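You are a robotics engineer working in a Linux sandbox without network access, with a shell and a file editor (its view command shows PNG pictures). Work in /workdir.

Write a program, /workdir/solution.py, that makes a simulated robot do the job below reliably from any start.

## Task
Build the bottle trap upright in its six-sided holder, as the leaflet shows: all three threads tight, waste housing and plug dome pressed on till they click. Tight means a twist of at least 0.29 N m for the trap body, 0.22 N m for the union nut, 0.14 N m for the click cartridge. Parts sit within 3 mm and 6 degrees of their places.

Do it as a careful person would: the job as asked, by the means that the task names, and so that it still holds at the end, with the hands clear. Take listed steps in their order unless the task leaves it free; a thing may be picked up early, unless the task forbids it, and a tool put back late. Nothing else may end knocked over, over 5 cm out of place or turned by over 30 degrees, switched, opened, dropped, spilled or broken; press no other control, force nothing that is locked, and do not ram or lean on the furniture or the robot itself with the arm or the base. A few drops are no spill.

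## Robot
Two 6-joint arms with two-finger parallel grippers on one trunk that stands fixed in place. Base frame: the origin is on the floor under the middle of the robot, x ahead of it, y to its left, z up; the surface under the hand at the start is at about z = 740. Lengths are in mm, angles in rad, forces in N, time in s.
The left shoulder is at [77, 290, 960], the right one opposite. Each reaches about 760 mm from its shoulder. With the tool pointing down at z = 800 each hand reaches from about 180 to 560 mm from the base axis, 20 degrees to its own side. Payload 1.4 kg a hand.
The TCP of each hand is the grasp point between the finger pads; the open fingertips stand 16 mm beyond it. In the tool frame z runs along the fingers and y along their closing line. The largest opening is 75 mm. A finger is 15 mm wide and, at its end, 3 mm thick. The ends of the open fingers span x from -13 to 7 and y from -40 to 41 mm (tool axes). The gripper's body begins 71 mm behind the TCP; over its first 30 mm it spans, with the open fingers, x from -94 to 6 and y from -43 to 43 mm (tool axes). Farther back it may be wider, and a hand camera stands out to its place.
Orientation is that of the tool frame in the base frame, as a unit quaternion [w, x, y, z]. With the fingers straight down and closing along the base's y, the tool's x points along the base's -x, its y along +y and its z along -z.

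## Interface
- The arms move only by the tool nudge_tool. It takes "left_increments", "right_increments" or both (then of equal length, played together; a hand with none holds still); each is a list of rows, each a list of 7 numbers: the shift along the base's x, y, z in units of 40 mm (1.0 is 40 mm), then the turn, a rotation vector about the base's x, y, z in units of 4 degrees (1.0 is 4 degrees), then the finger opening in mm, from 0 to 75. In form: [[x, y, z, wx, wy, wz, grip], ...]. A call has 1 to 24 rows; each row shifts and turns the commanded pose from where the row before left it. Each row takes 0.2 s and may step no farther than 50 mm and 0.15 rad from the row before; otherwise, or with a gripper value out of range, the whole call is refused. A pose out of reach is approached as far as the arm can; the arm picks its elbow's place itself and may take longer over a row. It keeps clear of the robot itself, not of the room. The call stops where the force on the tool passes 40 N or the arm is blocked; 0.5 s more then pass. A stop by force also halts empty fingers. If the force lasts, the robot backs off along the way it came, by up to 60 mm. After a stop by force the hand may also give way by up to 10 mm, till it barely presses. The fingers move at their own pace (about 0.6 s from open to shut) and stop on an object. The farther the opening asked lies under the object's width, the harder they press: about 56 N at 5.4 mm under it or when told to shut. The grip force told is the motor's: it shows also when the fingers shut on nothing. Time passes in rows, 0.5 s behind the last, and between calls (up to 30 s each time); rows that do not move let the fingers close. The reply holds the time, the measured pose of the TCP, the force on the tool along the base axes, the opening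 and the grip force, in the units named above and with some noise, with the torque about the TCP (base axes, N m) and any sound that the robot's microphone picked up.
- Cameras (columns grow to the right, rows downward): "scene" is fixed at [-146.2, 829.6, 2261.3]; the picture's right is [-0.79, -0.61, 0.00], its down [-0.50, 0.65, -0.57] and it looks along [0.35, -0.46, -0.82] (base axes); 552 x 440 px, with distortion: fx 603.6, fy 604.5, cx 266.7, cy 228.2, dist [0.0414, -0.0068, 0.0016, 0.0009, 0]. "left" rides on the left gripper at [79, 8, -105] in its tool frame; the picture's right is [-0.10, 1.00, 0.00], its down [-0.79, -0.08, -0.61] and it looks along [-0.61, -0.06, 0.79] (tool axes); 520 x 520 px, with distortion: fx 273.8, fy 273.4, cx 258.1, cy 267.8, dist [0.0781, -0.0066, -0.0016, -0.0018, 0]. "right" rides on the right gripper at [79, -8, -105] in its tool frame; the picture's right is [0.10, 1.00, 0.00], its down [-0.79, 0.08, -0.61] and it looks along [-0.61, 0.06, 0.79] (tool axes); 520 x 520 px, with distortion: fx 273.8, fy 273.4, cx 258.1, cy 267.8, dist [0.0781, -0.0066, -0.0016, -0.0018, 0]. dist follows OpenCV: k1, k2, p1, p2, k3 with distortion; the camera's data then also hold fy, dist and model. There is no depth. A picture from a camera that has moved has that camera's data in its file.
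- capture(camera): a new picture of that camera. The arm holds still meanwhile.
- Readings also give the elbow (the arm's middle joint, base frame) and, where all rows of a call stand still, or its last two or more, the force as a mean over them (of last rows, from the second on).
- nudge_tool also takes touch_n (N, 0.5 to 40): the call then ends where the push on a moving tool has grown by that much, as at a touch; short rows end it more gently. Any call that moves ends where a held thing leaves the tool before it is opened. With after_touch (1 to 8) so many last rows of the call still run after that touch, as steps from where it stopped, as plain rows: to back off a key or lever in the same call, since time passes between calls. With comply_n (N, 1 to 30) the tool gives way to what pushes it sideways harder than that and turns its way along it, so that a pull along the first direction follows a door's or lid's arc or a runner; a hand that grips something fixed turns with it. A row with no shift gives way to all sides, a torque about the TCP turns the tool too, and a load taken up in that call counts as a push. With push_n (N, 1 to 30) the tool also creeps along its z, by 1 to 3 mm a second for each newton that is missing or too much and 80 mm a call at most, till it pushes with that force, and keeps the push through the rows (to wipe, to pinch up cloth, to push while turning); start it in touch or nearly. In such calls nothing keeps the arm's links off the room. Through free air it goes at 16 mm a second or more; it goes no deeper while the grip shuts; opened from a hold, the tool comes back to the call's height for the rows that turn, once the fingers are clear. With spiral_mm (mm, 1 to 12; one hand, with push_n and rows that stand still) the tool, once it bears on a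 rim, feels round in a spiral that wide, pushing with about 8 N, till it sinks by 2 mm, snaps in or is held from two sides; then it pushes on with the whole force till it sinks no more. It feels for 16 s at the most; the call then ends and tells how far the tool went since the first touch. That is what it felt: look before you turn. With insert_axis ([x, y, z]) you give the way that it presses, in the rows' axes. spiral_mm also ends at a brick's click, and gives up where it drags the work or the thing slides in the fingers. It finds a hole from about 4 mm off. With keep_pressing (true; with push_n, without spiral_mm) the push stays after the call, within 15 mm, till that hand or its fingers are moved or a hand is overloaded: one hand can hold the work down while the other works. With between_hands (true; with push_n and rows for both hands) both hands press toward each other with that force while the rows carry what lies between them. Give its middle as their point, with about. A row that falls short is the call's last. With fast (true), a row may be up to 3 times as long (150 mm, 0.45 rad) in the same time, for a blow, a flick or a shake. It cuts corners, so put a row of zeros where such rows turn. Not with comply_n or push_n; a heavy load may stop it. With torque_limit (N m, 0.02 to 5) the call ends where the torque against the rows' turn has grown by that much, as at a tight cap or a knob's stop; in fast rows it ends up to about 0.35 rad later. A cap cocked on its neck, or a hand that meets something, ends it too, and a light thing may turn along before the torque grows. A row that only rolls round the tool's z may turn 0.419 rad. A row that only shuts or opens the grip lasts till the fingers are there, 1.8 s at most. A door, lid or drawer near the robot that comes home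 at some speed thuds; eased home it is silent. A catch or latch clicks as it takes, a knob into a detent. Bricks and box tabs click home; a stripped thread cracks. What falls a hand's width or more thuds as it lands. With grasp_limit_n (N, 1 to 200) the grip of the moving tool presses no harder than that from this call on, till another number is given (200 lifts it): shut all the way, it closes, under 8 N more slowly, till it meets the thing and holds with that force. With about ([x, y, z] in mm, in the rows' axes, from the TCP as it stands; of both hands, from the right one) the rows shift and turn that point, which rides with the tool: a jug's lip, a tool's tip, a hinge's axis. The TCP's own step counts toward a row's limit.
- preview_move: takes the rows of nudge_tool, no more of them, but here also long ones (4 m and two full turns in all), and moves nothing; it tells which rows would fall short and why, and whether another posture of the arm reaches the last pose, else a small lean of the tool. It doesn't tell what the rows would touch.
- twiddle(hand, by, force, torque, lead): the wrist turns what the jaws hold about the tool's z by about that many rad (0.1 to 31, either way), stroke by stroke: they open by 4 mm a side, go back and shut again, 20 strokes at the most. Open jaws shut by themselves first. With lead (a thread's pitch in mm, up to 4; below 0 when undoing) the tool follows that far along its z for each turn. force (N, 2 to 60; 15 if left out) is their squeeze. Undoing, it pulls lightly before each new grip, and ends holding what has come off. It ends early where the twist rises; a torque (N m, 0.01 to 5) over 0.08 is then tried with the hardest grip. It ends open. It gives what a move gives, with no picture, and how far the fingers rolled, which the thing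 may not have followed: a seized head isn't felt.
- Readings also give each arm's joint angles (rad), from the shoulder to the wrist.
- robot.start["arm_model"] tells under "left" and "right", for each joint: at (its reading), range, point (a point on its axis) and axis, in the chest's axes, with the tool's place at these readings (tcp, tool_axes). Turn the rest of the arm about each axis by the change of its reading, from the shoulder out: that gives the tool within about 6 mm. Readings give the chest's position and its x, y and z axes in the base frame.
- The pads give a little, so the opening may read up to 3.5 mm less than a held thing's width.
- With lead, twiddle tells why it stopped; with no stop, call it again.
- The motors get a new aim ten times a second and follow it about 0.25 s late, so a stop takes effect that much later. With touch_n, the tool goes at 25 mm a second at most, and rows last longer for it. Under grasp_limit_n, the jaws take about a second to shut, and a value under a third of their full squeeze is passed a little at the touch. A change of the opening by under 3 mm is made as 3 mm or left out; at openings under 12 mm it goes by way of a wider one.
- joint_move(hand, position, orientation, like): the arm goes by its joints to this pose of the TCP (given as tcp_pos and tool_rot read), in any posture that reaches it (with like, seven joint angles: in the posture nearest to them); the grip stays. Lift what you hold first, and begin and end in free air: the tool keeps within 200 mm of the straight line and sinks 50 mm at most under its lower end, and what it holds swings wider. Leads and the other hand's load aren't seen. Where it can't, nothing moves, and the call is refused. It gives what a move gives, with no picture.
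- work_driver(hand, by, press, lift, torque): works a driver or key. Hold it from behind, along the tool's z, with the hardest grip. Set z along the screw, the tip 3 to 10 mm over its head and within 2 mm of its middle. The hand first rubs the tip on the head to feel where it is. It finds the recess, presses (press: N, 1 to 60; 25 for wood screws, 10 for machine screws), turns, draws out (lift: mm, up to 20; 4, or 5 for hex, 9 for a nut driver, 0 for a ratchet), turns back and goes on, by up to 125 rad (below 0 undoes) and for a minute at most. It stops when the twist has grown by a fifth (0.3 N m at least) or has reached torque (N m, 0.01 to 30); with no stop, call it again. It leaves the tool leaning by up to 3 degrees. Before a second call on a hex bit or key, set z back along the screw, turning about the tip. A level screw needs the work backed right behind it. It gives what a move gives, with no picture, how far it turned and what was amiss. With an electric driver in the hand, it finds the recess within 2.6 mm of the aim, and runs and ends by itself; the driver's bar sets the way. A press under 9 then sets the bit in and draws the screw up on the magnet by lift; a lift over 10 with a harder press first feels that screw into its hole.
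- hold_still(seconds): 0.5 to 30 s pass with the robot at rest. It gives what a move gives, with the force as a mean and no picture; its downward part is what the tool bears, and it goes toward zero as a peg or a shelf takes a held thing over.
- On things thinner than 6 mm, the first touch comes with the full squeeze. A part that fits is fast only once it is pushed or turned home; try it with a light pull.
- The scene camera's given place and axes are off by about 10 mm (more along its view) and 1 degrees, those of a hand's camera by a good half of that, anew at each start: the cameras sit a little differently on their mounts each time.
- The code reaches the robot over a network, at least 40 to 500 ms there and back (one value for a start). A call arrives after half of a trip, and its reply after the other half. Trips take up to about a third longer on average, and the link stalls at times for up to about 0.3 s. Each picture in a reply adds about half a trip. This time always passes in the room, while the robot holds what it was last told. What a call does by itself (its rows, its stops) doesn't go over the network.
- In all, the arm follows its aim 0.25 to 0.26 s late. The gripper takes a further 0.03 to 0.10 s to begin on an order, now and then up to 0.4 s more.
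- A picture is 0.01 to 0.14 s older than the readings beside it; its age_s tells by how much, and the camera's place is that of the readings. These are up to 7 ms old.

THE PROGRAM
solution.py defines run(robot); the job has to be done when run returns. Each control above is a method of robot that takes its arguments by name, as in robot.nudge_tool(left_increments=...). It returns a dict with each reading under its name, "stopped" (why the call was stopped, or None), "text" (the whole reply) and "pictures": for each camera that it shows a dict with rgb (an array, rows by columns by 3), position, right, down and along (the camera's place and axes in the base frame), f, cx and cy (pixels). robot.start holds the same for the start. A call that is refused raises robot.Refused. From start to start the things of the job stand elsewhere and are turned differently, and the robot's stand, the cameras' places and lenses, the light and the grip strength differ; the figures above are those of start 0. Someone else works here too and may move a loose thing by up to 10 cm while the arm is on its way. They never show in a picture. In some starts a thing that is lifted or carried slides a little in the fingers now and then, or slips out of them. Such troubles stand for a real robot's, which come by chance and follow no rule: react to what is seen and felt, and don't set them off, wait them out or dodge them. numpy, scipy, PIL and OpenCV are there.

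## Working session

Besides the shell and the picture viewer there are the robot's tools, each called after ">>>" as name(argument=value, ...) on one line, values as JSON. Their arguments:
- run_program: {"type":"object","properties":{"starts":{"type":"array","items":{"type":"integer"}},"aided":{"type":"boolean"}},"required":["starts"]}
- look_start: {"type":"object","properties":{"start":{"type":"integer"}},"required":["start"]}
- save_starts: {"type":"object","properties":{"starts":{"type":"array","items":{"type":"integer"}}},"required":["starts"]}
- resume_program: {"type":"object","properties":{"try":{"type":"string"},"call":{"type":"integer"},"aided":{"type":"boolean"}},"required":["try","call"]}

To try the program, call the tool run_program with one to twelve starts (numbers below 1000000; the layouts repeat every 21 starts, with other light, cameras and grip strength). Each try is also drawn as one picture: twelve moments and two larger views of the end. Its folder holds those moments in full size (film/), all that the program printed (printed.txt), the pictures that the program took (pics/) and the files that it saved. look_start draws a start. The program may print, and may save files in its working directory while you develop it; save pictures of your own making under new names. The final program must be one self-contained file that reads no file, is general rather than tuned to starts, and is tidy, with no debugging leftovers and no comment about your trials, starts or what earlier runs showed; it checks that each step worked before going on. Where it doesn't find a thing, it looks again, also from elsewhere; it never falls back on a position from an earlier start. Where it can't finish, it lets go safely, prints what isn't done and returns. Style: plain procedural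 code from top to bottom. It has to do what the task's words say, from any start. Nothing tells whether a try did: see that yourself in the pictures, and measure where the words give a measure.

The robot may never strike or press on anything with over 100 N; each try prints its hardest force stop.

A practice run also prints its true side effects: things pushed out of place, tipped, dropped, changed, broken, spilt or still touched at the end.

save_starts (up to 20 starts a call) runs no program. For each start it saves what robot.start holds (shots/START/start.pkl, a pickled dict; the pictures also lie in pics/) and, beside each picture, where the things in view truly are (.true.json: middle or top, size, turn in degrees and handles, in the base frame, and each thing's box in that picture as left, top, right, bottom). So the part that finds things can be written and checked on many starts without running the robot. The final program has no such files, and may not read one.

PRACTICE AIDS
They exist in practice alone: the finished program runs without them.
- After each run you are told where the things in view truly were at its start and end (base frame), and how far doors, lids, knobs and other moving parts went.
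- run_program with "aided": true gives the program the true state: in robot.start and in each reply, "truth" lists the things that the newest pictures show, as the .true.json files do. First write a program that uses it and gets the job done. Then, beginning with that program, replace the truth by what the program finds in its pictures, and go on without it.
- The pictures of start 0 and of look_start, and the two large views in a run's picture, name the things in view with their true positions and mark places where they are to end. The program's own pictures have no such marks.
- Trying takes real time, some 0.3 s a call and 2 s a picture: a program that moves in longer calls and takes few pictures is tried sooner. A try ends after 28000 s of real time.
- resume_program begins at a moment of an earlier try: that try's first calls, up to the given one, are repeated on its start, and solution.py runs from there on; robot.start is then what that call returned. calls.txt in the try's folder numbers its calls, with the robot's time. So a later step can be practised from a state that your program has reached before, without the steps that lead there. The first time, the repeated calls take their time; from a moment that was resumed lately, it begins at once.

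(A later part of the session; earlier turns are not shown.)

```bash
cd /workdir/dev; wc -l src/*.py; cat src/00* src/10_math.py src/20_arm.py src/30_move.py 2>/dev/null
```

```text
   95 src/10_math.py
  116 src/20_arm.py
  188 src/30_move.py
  233 src/40_see.py
   49 src/45_shapes.py
   73 src/46_parts.py
  131 src/50_fixed.py
   41 src/55_world.py
  135 src/60_cal.py
   31 src/65_survey.py
  144 src/66_find.py
  149 src/70_grasp.py
  165 src/75_handle.py
   41 src/80_press.py
   97 src/85_screw.py
  226 src/90_steps.py
 1914 total
"""Builds the bottle trap in its holder, step by step as the leaflet shows.

Lengths are in mm, angles in rad. A pose is a pair (place, rotation matrix) in the base frame.
"""
from types import SimpleNamespace

import cv2
import numpy as np
from scipy.spatial.distance import cdist
from scipy.spatial.transform import Rotation

TABLE = 740.0
SIDE = {"left": 1.0, "right": -1.0}
OTHER = {"left": "right", "right": "left"}
UP = np.array([0.0, 0.0, 1.0])
DOWN = np.diag([-1.0, 1.0, -1.0])
DEG = np.pi / 180

S = SimpleNamespace()  # what the program knows about the robot and the table


class Trouble(Exception):
    """A step did not work out."""


class Slipped(Trouble):
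    """A part has left the fingers."""


# ---------------------------------------------------------------- geometry

def rx(a):
    c, s = np.cos(a), np.sin(a)
    return np.array([[1, 0, 0], [0, c, -s], [0, s, c]])


def ry(a):
    c, s = np.cos(a), np.sin(a)
    return np.array([[c, 0, s], [0, 1, 0], [-s, 0, c]])


def rz(a):
    c, s = np.cos(a), np.sin(a)
    return np.array([[c, -s, 0], [s, c, 0], [0, 0, 1]])


def turn(vector):
    return cv2.Rodrigues(np.asarray(vector, float))[0]


def turn_vector(R):
    return Rotation.from_matrix(R).as_rotvec()


def norm(v):
    return np.linalg.norm(v, axis=-1)


def unit(v):
    return v / np.maximum(norm(v), 1e-9)[..., None]


def wrap(a, period=2 * np.pi):
    return (a + period / 2) % period - period / 2


def bearing(v):
    return np.arctan2(v[1], v[0])


def level(a):
    return np.array([np.cos(a), np.sin(a), 0.0])


def swing(a, b):
    """The shortest turn that takes direction a to direction b."""
    axis = np.cross(a, b)
    return turn(unit(axis) * np.arctan2(norm(axis), a @ b))


def compose(a, b):
    return a[0] + a[1] @ b[0], a[1] @ b[1]


def invert(a):
    return -a[1].T @ a[0], a[1].T


def place(pose, points):
    return np.asarray(points, float) @ pose[1].T + pose[0]


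def tool(heading, tilt):
    """Fingers closing level, leaning from straight down toward the heading."""
    return rz(heading) @ ry(-tilt) @ DOWN
# ---------------------------------------------------------------- the arms

JOINT_LOW = np.array([-2.58, -1.53, 0.36, -1.535, 0.035, -2.059])
JOINT_HIGH = np.array([2.58, 2.05, 3.05, 1.535, 3.106, 2.059])
BENT_ELBOW = 0.75  # with a straighter elbow the readings can't be trusted
UPPER_ARM, FOREARM, FOREARM_BEND = 264.0, 252.24, 0.2402
WRIST_TO_TCP = np.array([44.0, 0.0, 166.3])
# An arm's errors: joint offsets, give under weight, play of the wrist joints, the camera's mount, the arm's foot.
OFFSETS, GIVE, PLAY, MOUNT, FOOT = slice(0, 6), slice(6, 11), slice(11, 14), slice(14, 20), slice(20, 25)
ERROR_USUAL = np.r_[[0] * 6, 0.04, 0.05, 0.3, 0.5, 0.27, 0.1, 0.1, 0.25, [0] * 11] * DEG
ERROR_SPREAD = np.r_[np.array([0.6, 0.6, 0.6, 3, 3, 3, 0.06, 0.1, 0.25, 0.5, 0.3, 0.07, 0.07, 0.15]) * DEG,
                     5.5, 3.5, 5.5, [0.35 * DEG] * 3, 20, 10, 10, 0.3 * DEG, 0.3 * DEG]


def shoulder(hand):
    return np.array([60.0, 300.0 * SIDE[hand], 960.0])


def links(hand, q):
    """The places of shoulder, elbow, forearm's end and wrist, and the tool's pose."""
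    s = SIDE[hand]
    column = rz(-s * q[0])
    upper = column @ ry(q[1])
    fore = upper @ ry(q[2] - np.pi / 2)
    wrist = fore @ ry(q[3] - np.pi / 2)
    R = wrist @ rx(s * (q[4] - np.pi / 2)) @ rz(s * q[5]) @ DOWN
    steps = [shoulder(hand) + 20 * column[:, 0], UPPER_ARM * upper[:, 2], fore @ [245, 0, 60], -74 * wrist[:, 2]]
    points = np.cumsum(steps, 0)
    return points, (points[3] + R @ WRIST_TO_TCP, R)


def forward(hand, q):
    return links(hand, q)[1]


def inverse(hand, pose, loose=False):
    """The joint angles for a tool pose; None beyond the arm's length, unless loose."""
    s = SIDE[hand]
    wrist = pose[0] - pose[1] @ WRIST_TO_TCP - shoulder(hand)
    column = bearing(wrist)
    M = rz(-column) @ pose[1] @ DOWN
    pitch = np.arctan2(M[0, 2], M[2, 2])
    x = np.hypot(wrist[0], wrist[1]) - 20 + 74 * np.sin(pitch)
    z = wrist[2] + 74 * np.cos(pitch)
    c = (x * x + z * z - UPPER_ARM ** 2 - FOREARM ** 2) / (2 * UPPER_ARM * FOREARM)
    if abs(c) > 1 and not loose:
        return None
    bend = np.arccos(np.clip(c, -1, 1))
    q1 = np.arctan2(x, z) - np.arctan2(FOREARM * np.sin(bend), UPPER_ARM + FOREARM * np.cos(bend))
    q2 = bend + FOREARM_BEND
    return np.array([-s * column, q1, q2, pitch - q1 - q2 + np.pi,
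                     np.pi / 2 - s * np.arcsin(np.clip(M[1, 2], -1, 1)), s * np.arctan2(M[1, 0], M[1, 1])])


def weight_torques(hand, q):
    """Roughly what the arm's own weight puts on its joints, in N m."""
    s = SIDE[hand]
    points, pose = links(hand, q)
    across = rz(-s * q[0])[:, 1]
    masses = [(1.47, (points[0] + points[1]) / 2), (0.98, (points[1] + points[2]) / 2),
              (0.47, (points[2] + points[3]) / 2), (0.40, points[3]), (0.75, place(pose, [-36, 0, -100]))]
    axes = [across, across, across, s * unit(np.cross(across, -pose[1][:, 2])), -s * pose[1][:, 2]]
    pivots = [points[0], points[1], points[2], points[3], points[3]]
    torques = [0.0]
    for k, (axis, pivot) in enumerate(zip(axes, pivots)):
        lever = sum(m * (at - pivot) for m, at in masses[k:])
        torques.append(0.00981 * (lever[0] * axis[1] - lever[1] * axis[0]))
    return np.array(torques)


def joint_errors(torques, errors):
    play = np.r_[0, 0, 0, errors[PLAY]] * np.tanh(torques / 0.05)
    return errors[OFFSETS] + np.r_[0, errors[GIVE]] * torques + play


def foot_error(hand, errors):
    R = turn([*errors[FOOT][3:], 0])
    return errors[FOOT][:3] + shoulder(hand) - R @ shoulder(hand), R


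def real_pose(hand, q, errors, torques=None):
    """Where the tool really is when the motors read these angles."""
    torques = weight_torques(hand, q) if torques is None else torques
    return compose(foot_error(hand, errors), forward(hand, q + joint_errors(torques, errors)))


def true_pose(hand, read):
    return real_pose(hand, inverse(hand, read, loose=True), S.errors[hand])


def motor_joints(hand, pose):
    """The motor angles that really put the tool at this pose."""
    errors = S.errors[hand]
    real = inverse(hand, compose(invert(foot_error(hand, errors)), pose), loose=True)
    q = real - errors[OFFSETS]
    for _ in range(2):
        q = real - joint_errors(weight_torques(hand, q), errors)
    return q


def slack(hand, pose, elbow=BENT_ELBOW):
    """How far the nearest joint is from its limit at this pose; negative out of reach."""
    real = inverse(hand, pose)
    q = None if real is None else inverse(hand, (pose[0] - S.errors[hand][FOOT][:3], pose[1]))
    if q is None:
        return -1.0
    q = q - S.errors[hand][OFFSETS]
    return min((q - JOINT_LOW).min(), (JOINT_HIGH - q).min(), real[2] - elbow)


def mount(hand, errors=None):
    """The hand camera's pose in the tool frame, as built or with an arm's errors."""
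    s = SIDE[hand]
    at = np.array([79.2, 7.75 * s, -104.8])
    R = turn([-0.4966, -0.5473, 1.6019] if s > 0 else [-0.5334, -0.4838, 1.4153])
    return (at, R) if errors is None else (at + errors[MOUNT][:3], turn(errors[MOUNT][3:]) @ R)
# ---------------------------------------------------------------- keeping clear of things

# Balls (x, y, z, radius) that cover a shut finger and the rest of the hand, in the tool frame.
FINGER_BALLS = np.array([[4.5, 1.5, 13.5, 2], [-3, 1.5, 13.5, 2], [4, 2.3, 6, 2.6], [-10, 2, 6, 2.4], [4, 2.8, -3, 3], [-18, 2.8, -3, 3],
                         [3, 4, -12, 4], [-11, 4, -12, 4], [-25, 4, -12, 4], [1, 7, -26, 7], [-17, 7, -26, 7], [-36, 7, -26, 7],
                         [-2, 11, -42, 10], [-26, 11, -42, 10], [-46, 10, -30, 10], [-60, 13, -40, 15],
                         [-5, 13, -60, 13], [-36, 13, -60, 13], [-62, 13, -60, 13], [-82, 13, -66, 16]])
HAND_BALLS = np.array([[x, y, -82, 16] for x in (-9, -44, -80) for y in (-30, 0, 30)]
                      + [[-44, 0, -115, 36], [-44, 0, -160, 38], [-44, 0, -200, 40], [-90, 0, -190, 38]]
                      + [[10, 0, -122, 10], [35, 0, -120, 10], [60, 0, -117, 10]])


def hand_balls(hand, gap):
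    cameras = [[*(lens - 12 * axes[:, 2]), 15] for lens, axes in (mount(hand), mount(hand, S.errors[hand]))]
    return np.vstack([(FINGER_BALLS + [0, gap / 2, 0, 0]) * [1, side, 1, 1] for side in (1, -1)] + [HAND_BALLS, cameras])


def arm_balls(hand, pose, balls):
    """Balls that ride with the tool, put into the base frame, and those of the forearm."""
    joints = links(hand, inverse(hand, pose, loose=True))[0]
    forearm = np.c_[np.linspace(joints[1], joints[2], 5), [40] * 5]
    return np.vstack([np.c_[place(pose, balls[:, :3]), balls[:, 3]], forearm])


def surroundings(blocks, table=True):
    """A function that tells how near some balls come to the table or to blocks (pose, half size, rounded or not)."""
    middles, axes = np.array([b[0][0] for b in blocks], float), np.array([b[0][1] for b in blocks])
    halves, rounded = np.array([b[1] for b in blocks], float), np.array([b[2] for b in blocks])

    def nearest(balls):
        out = np.abs((balls[:, :3] - middles[:, None]) @ axes)
        out[rounded, :, 0], out[rounded, :, 1] = norm(out[rounded, :, :2]), 0
        out -= halves[:, None]
        distance = (norm(np.maximum(out, 0)) + np.minimum(out.max(-1), 0)).min(0)
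        return ((np.minimum(distance, balls[:, 2] - TABLE) if table else distance) - balls[:, 3]).min()
    return nearest


def apart(balls, others):
    return (cdist(balls[:, :3], others[:, :3]) - others[:, 3] - balls[:, 3:]).min()


def room_for(hand):
    """A function that tells how near the arm, with what it holds, comes to anything at a pose of its tool."""
    other = OTHER[hand]
    its_balls = arm_balls(other, aim(other), hand_balls(other, S.grip[other]))
    own = hand_balls(hand, S.gap[hand])
    if hand in S.hold:
        own = np.vstack([own, part_balls(S.hold[hand].name, S.hold[hand].pose)])
    nearest = surroundings(obstacles())

    def room(pose):
        balls = arm_balls(hand, pose, own)
        return min(nearest(balls), apart(balls, its_balls) - 15)
    return room


# ---------------------------------------------------------------- moving

def read_pose(reply, hand):
    w, x, y, z = reply[hand + "_tool_rot"]
    return np.array(reply[hand + "_tcp_pos"], float), Rotation.from_quat([x, y, z, w]).as_matrix()


def note(reply):
    S.reply = reply
    for hand in SIDE:
        S.read[hand] = read_pose(reply, hand)
        S.gap[hand] = reply[hand + "_finger_gap"]
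    return reply


def here(hand):
    return true_pose(hand, S.read[hand])


def aim(hand):
    return true_pose(hand, S.command[hand])


def send(hand, path, **options):
    """Plays a path of motor poses with the grip that is set; gives the last reply."""
    for first in range(0, len(path), 24):
        rows = []
        for pose in path[first:first + 24]:
            before = S.command[hand]
            rows.append([*((pose[0] - before[0]) / 40), *(turn_vector(pose[1] @ before[1].T) / (4 * DEG)), S.grip[hand]])
            S.command[hand] = pose
        reply = note(S.robot.nudge_tool(**{hand + "_increments": np.array(rows).tolist()}, **options))
        ended = reply["stopped"] or "out of reach" in reply["text"]
        if ended:
            S.command[hand] = S.read[hand]
        if hand in S.hold and S.gap[hand] < 0.3 * S.hold[hand].width:
            raise Slipped(f"the {S.hold[hand].name} slipped out of the fingers")
        if ended:
            break
    return reply


def joint_steps(hand, start, goal, step=35.0):
    """Motor angles along the way from one posture to another, a row apart."""
    probe = [forward(hand, start + (goal - start) * u) for u in np.linspace(0, 1, 7)]
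    length = 6 * max(max(norm(b[0] - a[0]) / step, norm(turn_vector(b[1] @ a[1].T)) / 0.125)
                     for a, b in zip(probe, probe[1:]))
    return np.linspace(start, goal, int(length) + 2)[1:]


def line_steps(start, goal, step):
    """Poses along the straight way from one pose to another."""
    shift, turning = goal[0] - start[0], turn_vector(goal[1] @ start[1].T)
    rows = int(max(norm(shift) / step, norm(turning) / 0.1)) + 1
    return [(start[0] + shift * k / rows, turn(turning * k / rows) @ start[1]) for k in range(1, rows + 1)]


def follow(hand, poses, **options):
    return send(hand, [forward(hand, motor_joints(hand, pose)) for pose in poses], **options)


def go_straight(hand, pose, step=15.0, **options):
    return follow(hand, line_steps(aim(hand), pose, step), **options)


def shift_by(hand, shift, step=15.0, **options):
    at, R = aim(hand)
    return go_straight(hand, (at + shift, R), step, **options)


def set_grip(hand, opening, **options):
    S.grip[hand] = float(np.clip(opening, 0, 75))
    return send(hand, [S.command[hand]], **options)


def find_way(hand, start, goal):
    """Postures that lead from one to another clear of everything, or None."""
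    room_at = room_for(hand)

    def room(q):
        return room_at(real_pose(hand, q, S.errors[hand]))

    def free(a, b):
        return all(room(q) + 2 > min(25, *(there + 0.3 * norm(forward(hand, q)[0] - at) for there, at in ends))
                   for q in joint_steps(hand, a, b, 20))

    ends = [(room(q), forward(hand, q)[0]) for q in (start, goal)]
    if ends[1][0] < 0:
        return None
    if free(start, goal):
        return [goal]
    random = np.random.default_rng(0)
    for spread in (0.25, 0.5, 0.8):
        stops = [np.clip(start + u * (goal - start) + spread * (random.normal(size=6) * 0.6 + [0, -0.8, 0, 0, 0, 0]),
                         JOINT_LOW + 0.1, JOINT_HIGH - 0.1) for u in np.linspace(0, 1, 30)]
        stops = sorted((q for q in stops if room(q) > 30), key=lambda q: norm(q - start) + norm(q - goal))
        first, last = [], []
        for stop in stops:
            first += [stop] * free(start, stop)
            last += [stop] * free(stop, goal)
            if first and last and first[-1] is last[-1]:
                return [stop, goal]
        for a, b in sorted(((a, b) for a in first for b in last), key=lambda ab: norm(ab[0] - ab[1]))[:12]:
            if free(a, b):
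                return [a, b, goal]
    return None


def travel(hand, pose, make_room=True):
    """Takes the hand to a pose by a way that is clear; the other hand makes room if it has to."""
    q = inverse(hand, S.command[hand], loose=True)
    way = find_way(hand, q, motor_joints(hand, pose))
    if way is None and make_room:
        park(OTHER[hand], False)
        way = find_way(hand, q, motor_joints(hand, pose))
    if way is None:
        raise Trouble(f"no clear way for the {hand} hand")
    path = []
    for stop in way:
        path += [forward(hand, step) for step in joint_steps(hand, q, stop)]
        q = stop
    if send(hand, path)["stopped"] or norm(here(hand)[0] - pose[0]) > 30:
        S.command[hand] = S.read[hand]
        raise Trouble(f"the {hand} hand was stopped on its way")
    if norm(here(hand)[0] - pose[0]) > 4.5:
        S.command[hand] = S.read[hand]
        go_straight(hand, pose)


def park(hand, make_room=True):
    travel(hand, (np.array([215, 470 * SIDE[hand], 1010.0]), tool(0.8 * SIDE[hand], 0.3)), make_room)
```

```bash
cd /workdir/dev; cat src/46_parts.py src/50_fixed.py src/55_world.py src/70_grasp.py
```

```text
# ---------------------------------------------------------------- the parts, in the leaflet's order

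def part(profile, grips, squeeze, mate, seat, let_go=0.0, lying=None, slope=0.0, free=0.0):
    """Describes a part.

    grips: (width, height that the fingertips go down to, distance from the axis); squeeze: the grip in N; mate: what it goes on;
    seat: its foot's height in the trap; let_go: how far above that it is let go; lying: its middle's height when it lies on its side;
    free: how far it goes down past its mate's top before the fit gets close.
    """
    radius = max(corner[0] for corner in profile)
    return SimpleNamespace(pieces=[turned(profile)], grips=[(*grip, 0)[:3] for grip in grips], squeeze=squeeze, mate=mate, seat=seat,
                           let_go=let_go, lying=lying or radius, slope=slope, free=free, height=max(corner[1] for corner in profile), radius=radius)


PARTS = {
    "cup": part([(0, 0, 0), (22, 0, 0), (22, 14, 0), (28, 19, 0), (28, 44, 1), (24.45, 44, 0), (24.45, 57.3, 0), (23.5, 58, 0),
                 (21.25, 58, 1), (21.25, 15, 0), (0, 15, 0)], [(56, 24)], 30, "holder", 8),
    "seal": part([(25.35, 1, 0), (26.1, 0, 0), (29, 0, 0), (30, 1, 0), (30, 3, 0), (29, 4, 0), (26.1, 4, 0), (25.35, 3, 0)],
                 [(4.6, -1.5, 27.7), (4.6, -1.5, -27.7)], 12, "cup", 52, 16),
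    "body": part([(26.1, 0, 1), (29.7, 0, 1), (29.7, 14, 0), (28.1, 14, 0), (28.1, 53, 1), (25, 56, 1), (20.5, 56, 0), (20.5, 70, 0),
                  (19.5, 72, 0), (17.65, 72, 1), (17.65, 20, 0), (26.1, 20, 0)], [(41, 58), (60, 9)], 40, "cup", 56, 6, 28.3, 0.04),
    "tube": part([(14, 0, 0), (15.4, 0, 0), (16, 0.8, 0), (16, 99.2, 0), (15.4, 100, 0), (14, 100, 1)], [(32, 74)], 30, "body", 84),
    "washer": part([(17.5, 0, 1), (19.1, 0, 1), (20.5, 8, 1), (16.4, 8, 1)], [(41, -2)], 12, "tube", 128, 3),
    "nut": part([(21.5, 0, 0), (25.8, 0, 1), (25.8, 21, 0), (24, 24, 1), (16.7, 24, 1), (16.7, 21, 0), (21.5, 21, 0)], [(52, 5)], 30, "tube", 116, 6, free=18),
    "housing": part([(16.5, 0, 0), (21.1, 0, 1), (21.1, 19.3, 0), (24.1, 22, 0), (24.1, 40, 0), (29, 40, 0), (29, 44, 1), (21.5, 44, 0),
                     (21.5, 47.6, 0), (20.3, 49, 0), (18.65, 49, 1), (18.65, 20, 0), (0, 20, 0), (0, 19, 0), (16.5, 19, 0)], [(58, 33)], 200, "tube", 168, 1),
    "gasket": part([(22, 0, 0), (29, 0, 1), (29, 7, 0), (28, 8, 0), (22.8, 8, 0), (22, 7.2, 0)], [(7, 2.5, 25.5), (7, 2.5, -25.5)], 12, "housing", 212, 6),
    "strainer": part([(4.5, 0, 0), (16.3, 0, 0), (17.85, 1.5, 0), (17.85, 18, 0), (30, 18, 0), (29.25, 20.2, 1), (18, 22, 1),
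                      (15.6, 18, 1), (15.6, 2, 0), (4.5, 2, 0)], [(60, 11)], 25, "housing", 201, 12),
    "cartridge": part([(0, 0, 0), (3, 0, 0), (3.75, 1, 0), (3.75, 18, 0), (10.9, 18, 1), (10.9, 50, 1), (4.1, 50, 0), (4.1, 57.3, 0),
                       (3.3, 58, 0), (0, 58, 0)], [(22, 40), (22, 30)], 30, "strainer", 186, 5, free=18),
    "dome": part([(0, 0, 0), (12.3, 0, 0), (12.3, 9, 0), (29, 9, 0), (28.2, 16.4, 1), (21, 19.2, 0), (11, 21.3, 0), (0, 22, 0)],
                 [(58, 5)], 200, "cartridge", 236, 1),
}
PARTS["body"].pieces.append(turned([(13.15, 20, 0), (15.8, 20, 0), (15.8, 47, 1), (13.15, 47, 1)], (np.array([0, 0, 35.0]), ry(np.pi / 2))))
CUP_FOOT = 45.0, 14.0  # across flats, height


def foot_edges(eye):
    """The edges of the cup's six-sided foot that face the eye."""
    corners = hexagon(CUP_FOOT[0])
    points, tangents = prism_edges(corners, 0, CUP_FOOT[1], eye, 3, rim_only=True)
    heights = np.arange(1.0, CUP_FOOT[1], 1.5)
    upright = np.array([[*corner, z] for corner in corners for z in heights])
    low = points[:, 2] < 1
    return np.vstack([points[low], upright]), np.vstack([tangents[low], np.tile(UP, (len(upright), 1))])


def part_outline(name, others=(), pose=(np.zeros(3), np.eye(3)), anchor=0.0, spacing=3.0):
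    """The outline of a part or the holder at a pose, less what it and other parts (name, pose) hide.

    It is given about the point at the height anchor on the part's axis.
    """
    pieces = PARTS[name].pieces if name in PARTS else []
    covers = [piece for other, at in others for piece in shifted(PARTS[other].pieces, compose(invert(pose), at))]

    def solid(points):
        found = inside([*pieces, *covers], points)
        if name == "cup":
            found |= (across_flats(points) < CUP_FOOT[0] - 0.6) & (np.abs(points[..., 2] - CUP_FOOT[1] / 2) < CUP_FOOT[1] / 2 - 0.2)
            if "holder" in S.fixed and norm((pose[0] - S.fixed["holder"][0])[:2]) < 20:
                found |= holder_solid(place(compose(invert(S.fixed["holder"]), pose), points))
        return found

    def outline(eye):
        eye = eye + anchor * UP
        curves = [turned_edges(piece, eye, spacing) for piece in pieces] or [holder_outline(eye)]
        if name == "cup":
            above = curves[0][0][:, 2] > CUP_FOOT[1] + 0.5
            curves = [(curves[0][0][above], curves[0][1][above]), foot_edges(eye)]
        points, tangents = unhidden(curves, eye, solid, 100)
        return points - anchor * UP, tangents
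    return outline
# ---------------------------------------------------------------- the holder and the rack

def rectangle(x0, x1, y0, y1):
    return np.array([[x0, y0], [x1, y0], [x1, y1], [x0, y1]], float)


def hexagon(flats):
    return np.array([level(k * np.pi / 3)[:2] for k in range(6)]) * flats / np.sqrt(3)


def across_flats(points):
    return 2 * np.abs(points[..., :2] @ np.array([level(np.pi / 6 + k * np.pi / 3)[:2] for k in range(3)]).T).max(-1)


def prism_edges(corners, low, high, eye, spacing=6.0, rim_only=False):
    """Points and directions along the level edges of a prism that show from the eye; clockwise corners make a hole."""
    points, tangents = [], []
    for a, b in zip(corners, np.roll(corners, -1, 0)):
        way = np.r_[unit(b - a), 0]
        facing = np.cross(way, UP) @ unit(eye - np.r_[(a + b) / 2, high])
        if rim_only:
            heights = [low if facing > 0 else high]
        else:
            heights = [high] if facing < 0 else [low, high] if facing > 0.25 else []
        for z in heights:
            for u in np.linspace(0.08, 0.92, max(int(norm(b - a) / spacing), 2)):
                points.append([*(a + u * (b - a)), z])
                tangents.append(way)
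    return np.reshape(points, (-1, 3)), np.reshape(tangents, (-1, 3))


def circle_edges(centre, radius, count):
    ways = np.array([level(a) for a in np.arange(count) * 2 * np.pi / count])
    return centre + radius * ways, np.cross(UP, ways)


def unhidden(curves, eye, solid, length):
    """Joins curves and keeps the points from which the way to the eye misses the solid."""
    points, tangents = (np.concatenate(c) for c in zip(*curves))
    ways = points[:, None] + np.arange(1.2, length, 1.2)[None, :, None] * unit(eye - points)[:, None]
    free = ~solid(ways).any(1)
    return points[free], tangents[free]


def holder_solid(points):
    flats = across_flats(points)
    return (flats > 46.3) & (flats < 72) & (points[..., 2] > 6) & (points[..., 2] < 18)


def holder_rim(eye):
    return unhidden([prism_edges(rectangle(-50, 50, -70, 70), 0.9, 6.2, eye, rim_only=True)], eye, holder_solid, 50)


def holder_outline(eye):
    curves = [prism_edges(rectangle(-49.9, 49.9, -70, 70), 0.9, 6.2, eye, 9), prism_edges(hexagon(72.2), 6.2, 19, eye),
              prism_edges(hexagon(45.8)[::-1], 6.2, 19, eye)]
    curves += [circle_edges([*c, 6.6], 3.3, 8) for c in rectangle(-38, 38, -58, 58)]
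    return unhidden(curves, eye, holder_solid, 50)


def bush_solid(points):
    return (norm(points[..., :2] - BUSH[:2]) < 13) & (points[..., 2] < BUSH[2] - 0.5)


def rack_rim(eye):
    return unhidden([prism_edges(rectangle(-40, 40, -120, 120), 0.9, 6.2, eye, rim_only=True)], eye, bush_solid, 60)


def rack_outline(eye):
    curves = [prism_edges(rectangle(-39.8, 39.8, -120.1, 120.1), 0.9, 6.2, eye, 9)]
    curves += [prism_edges(rectangle(x - 3, x + 3, -75.2, 110.3), 14, 14, eye, 9, True) for x in (-9, 9)]
    curves += [circle_edges([30.8 * s, 110 * s, 6.6], 3.3, 8) for s in (1, -1)]
    curves += [circle_edges(BUSH, 13, 14), circle_edges(BUSH, 4.2, 8)]
    return unhidden(curves, eye, bush_solid, 60)


def wood_and_table(view):
    """For each pixel, +1 where it looks like wood and -1 where it looks like the table."""
    light, redness, yellowness = np.moveaxis(cv2.GaussianBlur(view.planes, (0, 0), 0.8), 2, 0)
    wood = (redness > 0.13 * light) & (yellowness > 0.13 * light)
    table = redness < -0.05 * light
    return (wood.astype(np.float32) - table) * (view.hidden == 0)


def find_plates(views, plates, near, within, yaws):
    """The best place on the table for a set of wooden plates (middle, half size), and how well it matches."""
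    cell = 5.0
    span = cell * (max((norm(np.array(middle)) + norm(np.array(half))) // cell for middle, half in plates) + 6)
    grid = np.arange(-within - span, within + span + 1, cell)
    points = np.stack(np.broadcast_arrays(near[0] + grid[:, None], near[1] + grid[None], TABLE + 6), -1)
    plan = np.clip(sum(sample(wood_and_table(v), pixels(v, points)) for v in views), -1, 1)
    offsets = np.stack(np.meshgrid(*[np.arange(-span, span + 1, cell)] * 2, indexing="ij"), -1)
    best = -1.0, None
    for yaw in yaws:
        beyond = np.min([(np.abs(offsets @ rz(yaw)[:2, :2] - middle) - half).max(-1) for middle, half in plates], 0)
        inside, around = beyond < -3, (beyond > 4) & (beyond < 22)
        pattern = (inside / inside.sum() - around / around.sum()).astype(np.float32) / 2
        _, match, _, (j, i) = cv2.minMaxLoc(cv2.matchTemplate(plan, pattern, cv2.TM_CCORR))
        if match > best[0]:
            best = match, (np.array([near[0] - within + cell * i, near[1] - within + cell * j, TABLE]), rz(yaw))
    return best


def find_workplace(views):
    """Finds holder and rack roughly; tells how well they match."""
    plates = [([0, 0], PLATES["holder"][0]), (RACK_FROM_HOLDER[:2], PLATES["rack"][0])]
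    match, pose = find_plates(views, plates, [450, 0], 550, np.arange(-120, 121, 3) * DEG)
    S.first_guess = pose
    S.fixed = {"holder": pose, "rack": (place(pose, RACK_FROM_HOLDER), pose[1]), "leaflet": (place(pose, [175, 0, 0]), pose[1])}
    return match


def sight_plate(view, name, within):
    """The holder's or rack's pose as this picture shows it, or None."""
    half, rim, outline = PLATES[name]
    pose = S.fixed[name]
    if within > 10:
        yaws = bearing(pose[1][:, 0]) + np.arange(-9, 10, 3) * DEG
        match, pose = find_plates([view], [([0, 0], half)], pose[0], within, yaws)
        if match < 0.4:
            return None
    spread = [25] * 3 + [4 * DEG] * 3
    fit = fit_pose([view], rim, pose, spread, (14, 10, 7, 5, 3, 2)[0 if within > 10 else 2:], np.array([0, -0.8, -0.6]))
    fit = fit_pose([view], outline, fit.pose, spread, (3, 2, 1.5, 1.5), centre=pose)
    return fit if fit.support > 0.5 and fit.count > 60 else None


PLATES = {"holder": ([50, 70], holder_rim, holder_outline), "rack": ([40, 120], rack_rim, rack_outline)}
RACK_FROM_HOLDER = np.array([-55.0, -250.0, 0.0])
BUSH = np.array([0.0, -102.2, 27.1])
HOLDER_TOP = 19.0
# ---------------------------------------------------------------- what stands on the table

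FIXED_BLOCKS = {"holder": [([0, 0, 3], [50, 70, 3.5]), ([0, 0, 10], [41, 36, 9])],
                "rack": [([0, 0, 3], [40, 120, 3.5]), ([0, 17.5, 10], [12, 93, 4]), ([0, -102, 14], [13, 13, 13])]}
LEAFLET_LEAN, LEAFLET_HALF = 0.35, 210.0


def part_blocks(name, pose):
    """Cylinders that cover a part."""
    blocks = []
    for piece in shifted(PARTS[name].pieces, pose):
        for (r0, z0, _), (r1, z1, _) in zip(piece.profile, np.roll(piece.profile, -1, 0)):
            if z1 > z0 + 1.5:
                blocks.append(((place(piece.pose, [0, 0, (z0 + z1) / 2]), piece.pose[1]), [max(r0, r1)] * 2 + [(z1 - z0) / 2], True))
    return blocks


def obstacles(but=()):
    """Blocks that cover everything the arms could hit, but for the named things."""
    blocks = [((np.array([0, 0, 885.0]), np.eye(3)), [145, 420, 20], False)]
    if S.unseen:
        blocks.append(((np.array([0, 0, TABLE]), np.eye(3)), [1000, 1000, PARTS["tube"].height], False))
    for name, pose in S.fixed.items():
        if name == "leaflet" and name not in but:
            blocks.append((compose(pose, ([57, 0, 130], ry(LEAFLET_LEAN))), [10, 215, 145] + S.leaflet_doubt, False))
        elif name not in but:
            blocks += [((place(pose, middle), pose[1]), half, False) for middle, half in FIXED_BLOCKS[name]]
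    for name, pose in S.places.items():
        if name not in but:
            blocks += part_blocks(name, pose)
    return blocks


def part_balls(name, pose):
    """Balls that roughly cover a part."""
    balls = []
    for (middle, axes), (radius, _, half), _ in part_blocks(name, pose):
        size = min(radius, max(half, 4))
        rim = [(radius - size) * level(a) for a in np.arange(8) * np.pi / 4]
        balls += [[*(middle + axes @ (at + [0, 0, z])), size] for at in rim for z in {size - half, 0, half - size} if z == 0 or half > size]
    return np.array(balls)
# ---------------------------------------------------------------- choosing grasps

PAD = np.array([-2.0, 0.0, 8.0])  # the point of the finger pads that is put on a part's axis


def grasp(name, zone, heading, tilt):
    """The tool's pose in a part's frame."""
    R = tool(heading, tilt)
    pad = PAD + [0, 0, 2 * (name == "cartridge")]
    dip = max((R @ (pad - corner))[2] for corner in FINGER[2:5] * [1, 0, 1])
    _, height, aside = PARTS[name].grips[zone]
    return np.array([0, 0, height + dip]) - R @ pad + aside * R[:, 1], R


def opening_for(name, zone):
    return min(PARTS[name].grips[zone][0] + 18, 75)


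def standing(pose):
    return pose[1][2, 2] > 0.9


def centre_of(name, pose):
    return place(pose, PARTS[name].height / 2 * UP)


def backed(pose, distance=50.0):
    """The pose from which the hand comes in to this one."""
    return pose[0] - distance * unit(pose[1][:, 2] - 0.4 * UP), pose[1]


def grasps(name, pose):
    """Ways to hold a part that rests at this pose: (zone, heading, tilt) in its own frame."""
    if standing(pose):
        headings = np.arange(0, 360, 15) * DEG
        zones = [zone for zone, grip in enumerate(PARTS[name].grips) if zone == 0 or grip[2]]
        return [(zone, heading, tilt * DEG) for zone in zones for heading in headings for tilt in (0, 12, 22, 30, 37, 43, 48, 52, 56, 61)]
    below = bearing(-pose[1][2])
    return [(zone, below + slope * DEG + (tilt < 0) * np.pi, tilt * DEG) for zone in range(len(PARTS[name].grips))
            for slope in (0, -12, 12, -24, 24) for tilt in (*range(42, 143, 6), *range(-138, -37, 6))]


def merit(hand, pose, balls, nearest, least=0.8):
    """How comfortably a hand gets to a pose and away again; zero where it can't."""
    ease = min(slack(hand, pose), 0.3)
    if ease < 0.03 or slack(hand, backed(pose)) < 0.03:
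        return 0.0
    room = min(nearest(arm_balls(hand, at, balls)) for at in (pose, backed(pose, 20), backed(pose)))
    return 0.0 if room < least else (ease / 0.3) ** 0.5 * (min(room, 4) / 4) ** 0.3 * (1 - 0.8 * abs(pose[1][2, 1]))


def pick_options(name, pose):
    """The grasps that can be made on a resting part, the best first: (merit, hand, (zone, heading, tilt))."""
    nearest, itself = surroundings(obstacles([name])), surroundings(part_blocks(name, (np.zeros(3), np.eye(3))), False)
    options = []
    for hand in SIDE:
        for zone, (width, _, aside) in enumerate(PARTS[name].grips):
            balls, shut = hand_balls(hand, opening_for(name, zone)), hand_balls(hand, width + 3)
            for way in (way for way in grasps(name, pose) if way[0] == zone):
                hold = grasp(name, *way)
                at = compose(pose, hold)
                worth = merit(hand, at, balls, nearest)
                if worth and (aside or itself(np.c_[place(hold, shut[:, :3]), shut[:, 3]]) > 0):
                    straight = 0.7 + 0.3 * np.cos(bearing(at[1][:, 1]) - bearing(at[0] - shoulder(hand)) - np.pi / 2)
                    options.append((worth * straight, hand, way))
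    return sorted(options, reverse=True)


def seat_pose(name, yaw=0.0, above=0.0):
    return compose(S.fixed["holder"], ([0, 0, PARTS[name].seat + above], rz(yaw)))


def rise(name):
    """How far above its seat a part is clear of those before it."""
    before = list(PARTS)[:list(PARTS).index(name)]
    return max([HOLDER_TOP] + [PARTS[other].seat + PARTS[other].height for other in before]) - PARTS[name].seat


def seat_chooser(name):
    """A function that tells, for a grasp, how well the part can be brought to its seat and by which turn: (merit, yaw)."""
    nearest, known = surroundings(obstacles([name, "holder"] if name == "cup" else [name])), {}

    def best_turn(hand, way):
        zone, heading, tilt = way
        width, _, aside = PARTS[name].grips[zone]
        if zone and not aside or not 0 <= tilt < 92 * DEG:
            return 0.0, 0.0
        hold, balls = grasp(name, *way), hand_balls(hand, width + 10)
        outward = bearing(S.fixed["holder"][0] - shoulder(hand)) - bearing(S.fixed["holder"][1][:, 0]) - heading
        best = 0.0, 0.0
        for yaw in np.arange(6) * 60 * DEG if name == "cup" else outward + np.array([0, -20, 20, -45, 45, -70, 70]) * DEG:
            worth = merit(hand, compose(seat_pose(name, yaw, PARTS[name].let_go + 3), hold), balls, nearest)
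            if worth and slack(hand, compose(seat_pose(name, yaw, rise(name) + 25), hold)) > 0.05:
                lean = 1 - 0.5 * abs(tilt - (12 if aside else 30) * DEG)
                best = max(best, (worth * lean * (0.55 + 0.45 * np.cos(yaw - outward)), yaw))
        return best

    def choose(hand, way):
        key = hand, way[0], way[2], round(wrap(way[1], 60 * DEG), 2) if name == "cup" else 0
        if key not in known:
            known[key] = way[1], *best_turn(hand, way)
        heading, worth, yaw = known[key]
        return worth, yaw + heading - way[1]
    return choose


def plan_direct(name, options):
    """The best of some grasps for taking a part straight to its seat: (merit, hand, way, yaw)."""
    choose = seat_chooser(name)
    return max(((worth * at_seat, hand, way, yaw) for worth, hand, way in options for at_seat, yaw in [choose(hand, way)]), default=(0,))


def laid_down(name, pose, spot, yaw):
    """A resting part's pose when it is turned about the upright and put on the bare table at a spot."""
    R = pose[1]
    if standing(pose):
        return np.array([*spot, TABLE]), rz(yaw) @ swing(R[:, 2], UP) @ R
    R = rz(yaw) @ swing(R[:, 2], unit(R[:, 2] * [1, 1, name == "body"])) @ R
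    return np.array([*spot, TABLE + PARTS[name].lying]) - PARTS[name].height / 2 * R[:, 2], R


def plan_move(name, pose, options):
    """The best way to put a part where it can be taken better: (merit, hand, way, new pose)."""
    blocks = obstacles([name])
    nearest, clear, choose = surroundings(blocks), surroundings(blocks, False), seat_chooser(name)
    size = np.hypot(PARTS[name].radius, PARTS[name].height / 2 * (not standing(pose)))
    spots = [(x, y) for x in range(240, 580, 40) for y in range(-480, 481, 40) if clear(np.array([[x, y, TABLE + 15, size]])) > 25]
    flat = laid_down(name, pose, spots[0], 0)
    finals = [(choose(hand, way)[0], hand, way) for hand in SIDE for way in grasps(name, flat)
              if standing(pose) or abs((flat[1] @ grasp(name, *way)[1])[2, 1]) < 0.1]
    finals = [final for final in finals if final[0] > 0.5 * max(finals)[0]] or options
    random, balls, best = np.random.default_rng(0), {}, (0,)

    def worth_at(staged, option):
        worth, hand, way = option
        if (hand, way[0]) not in balls:
            balls[hand, way[0]] = hand_balls(hand, opening_for(name, way[0]))
        return worth * merit(hand, compose(staged, grasp(name, *way)), balls[hand, way[0]], nearest)

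    for _ in range(2500):
        staged = laid_down(name, pose, spots[random.integers(len(spots))], random.uniform(-np.pi, np.pi))
        first = options[int(random.random() ** 2 * len(options))]
        now = worth_at(staged, first)
        if now * (max(finals)[0] + 0.02) > best[0]:
            later = max(worth_at(staged, finals[k]) for k in random.integers(len(finals), size=6))
            roomy = min(clear(np.array([[*centre_of(name, staged), size]])), 70) / 70
            near = np.exp(-((norm((centre_of(name, staged) - shoulder(first[1]))[:2]) - 370) / 200) ** 2)
            best = max(best, (now * (later + 0.02 * near) * roomy, *first[1:], staged), key=lambda plan: plan[0])
    return best
```

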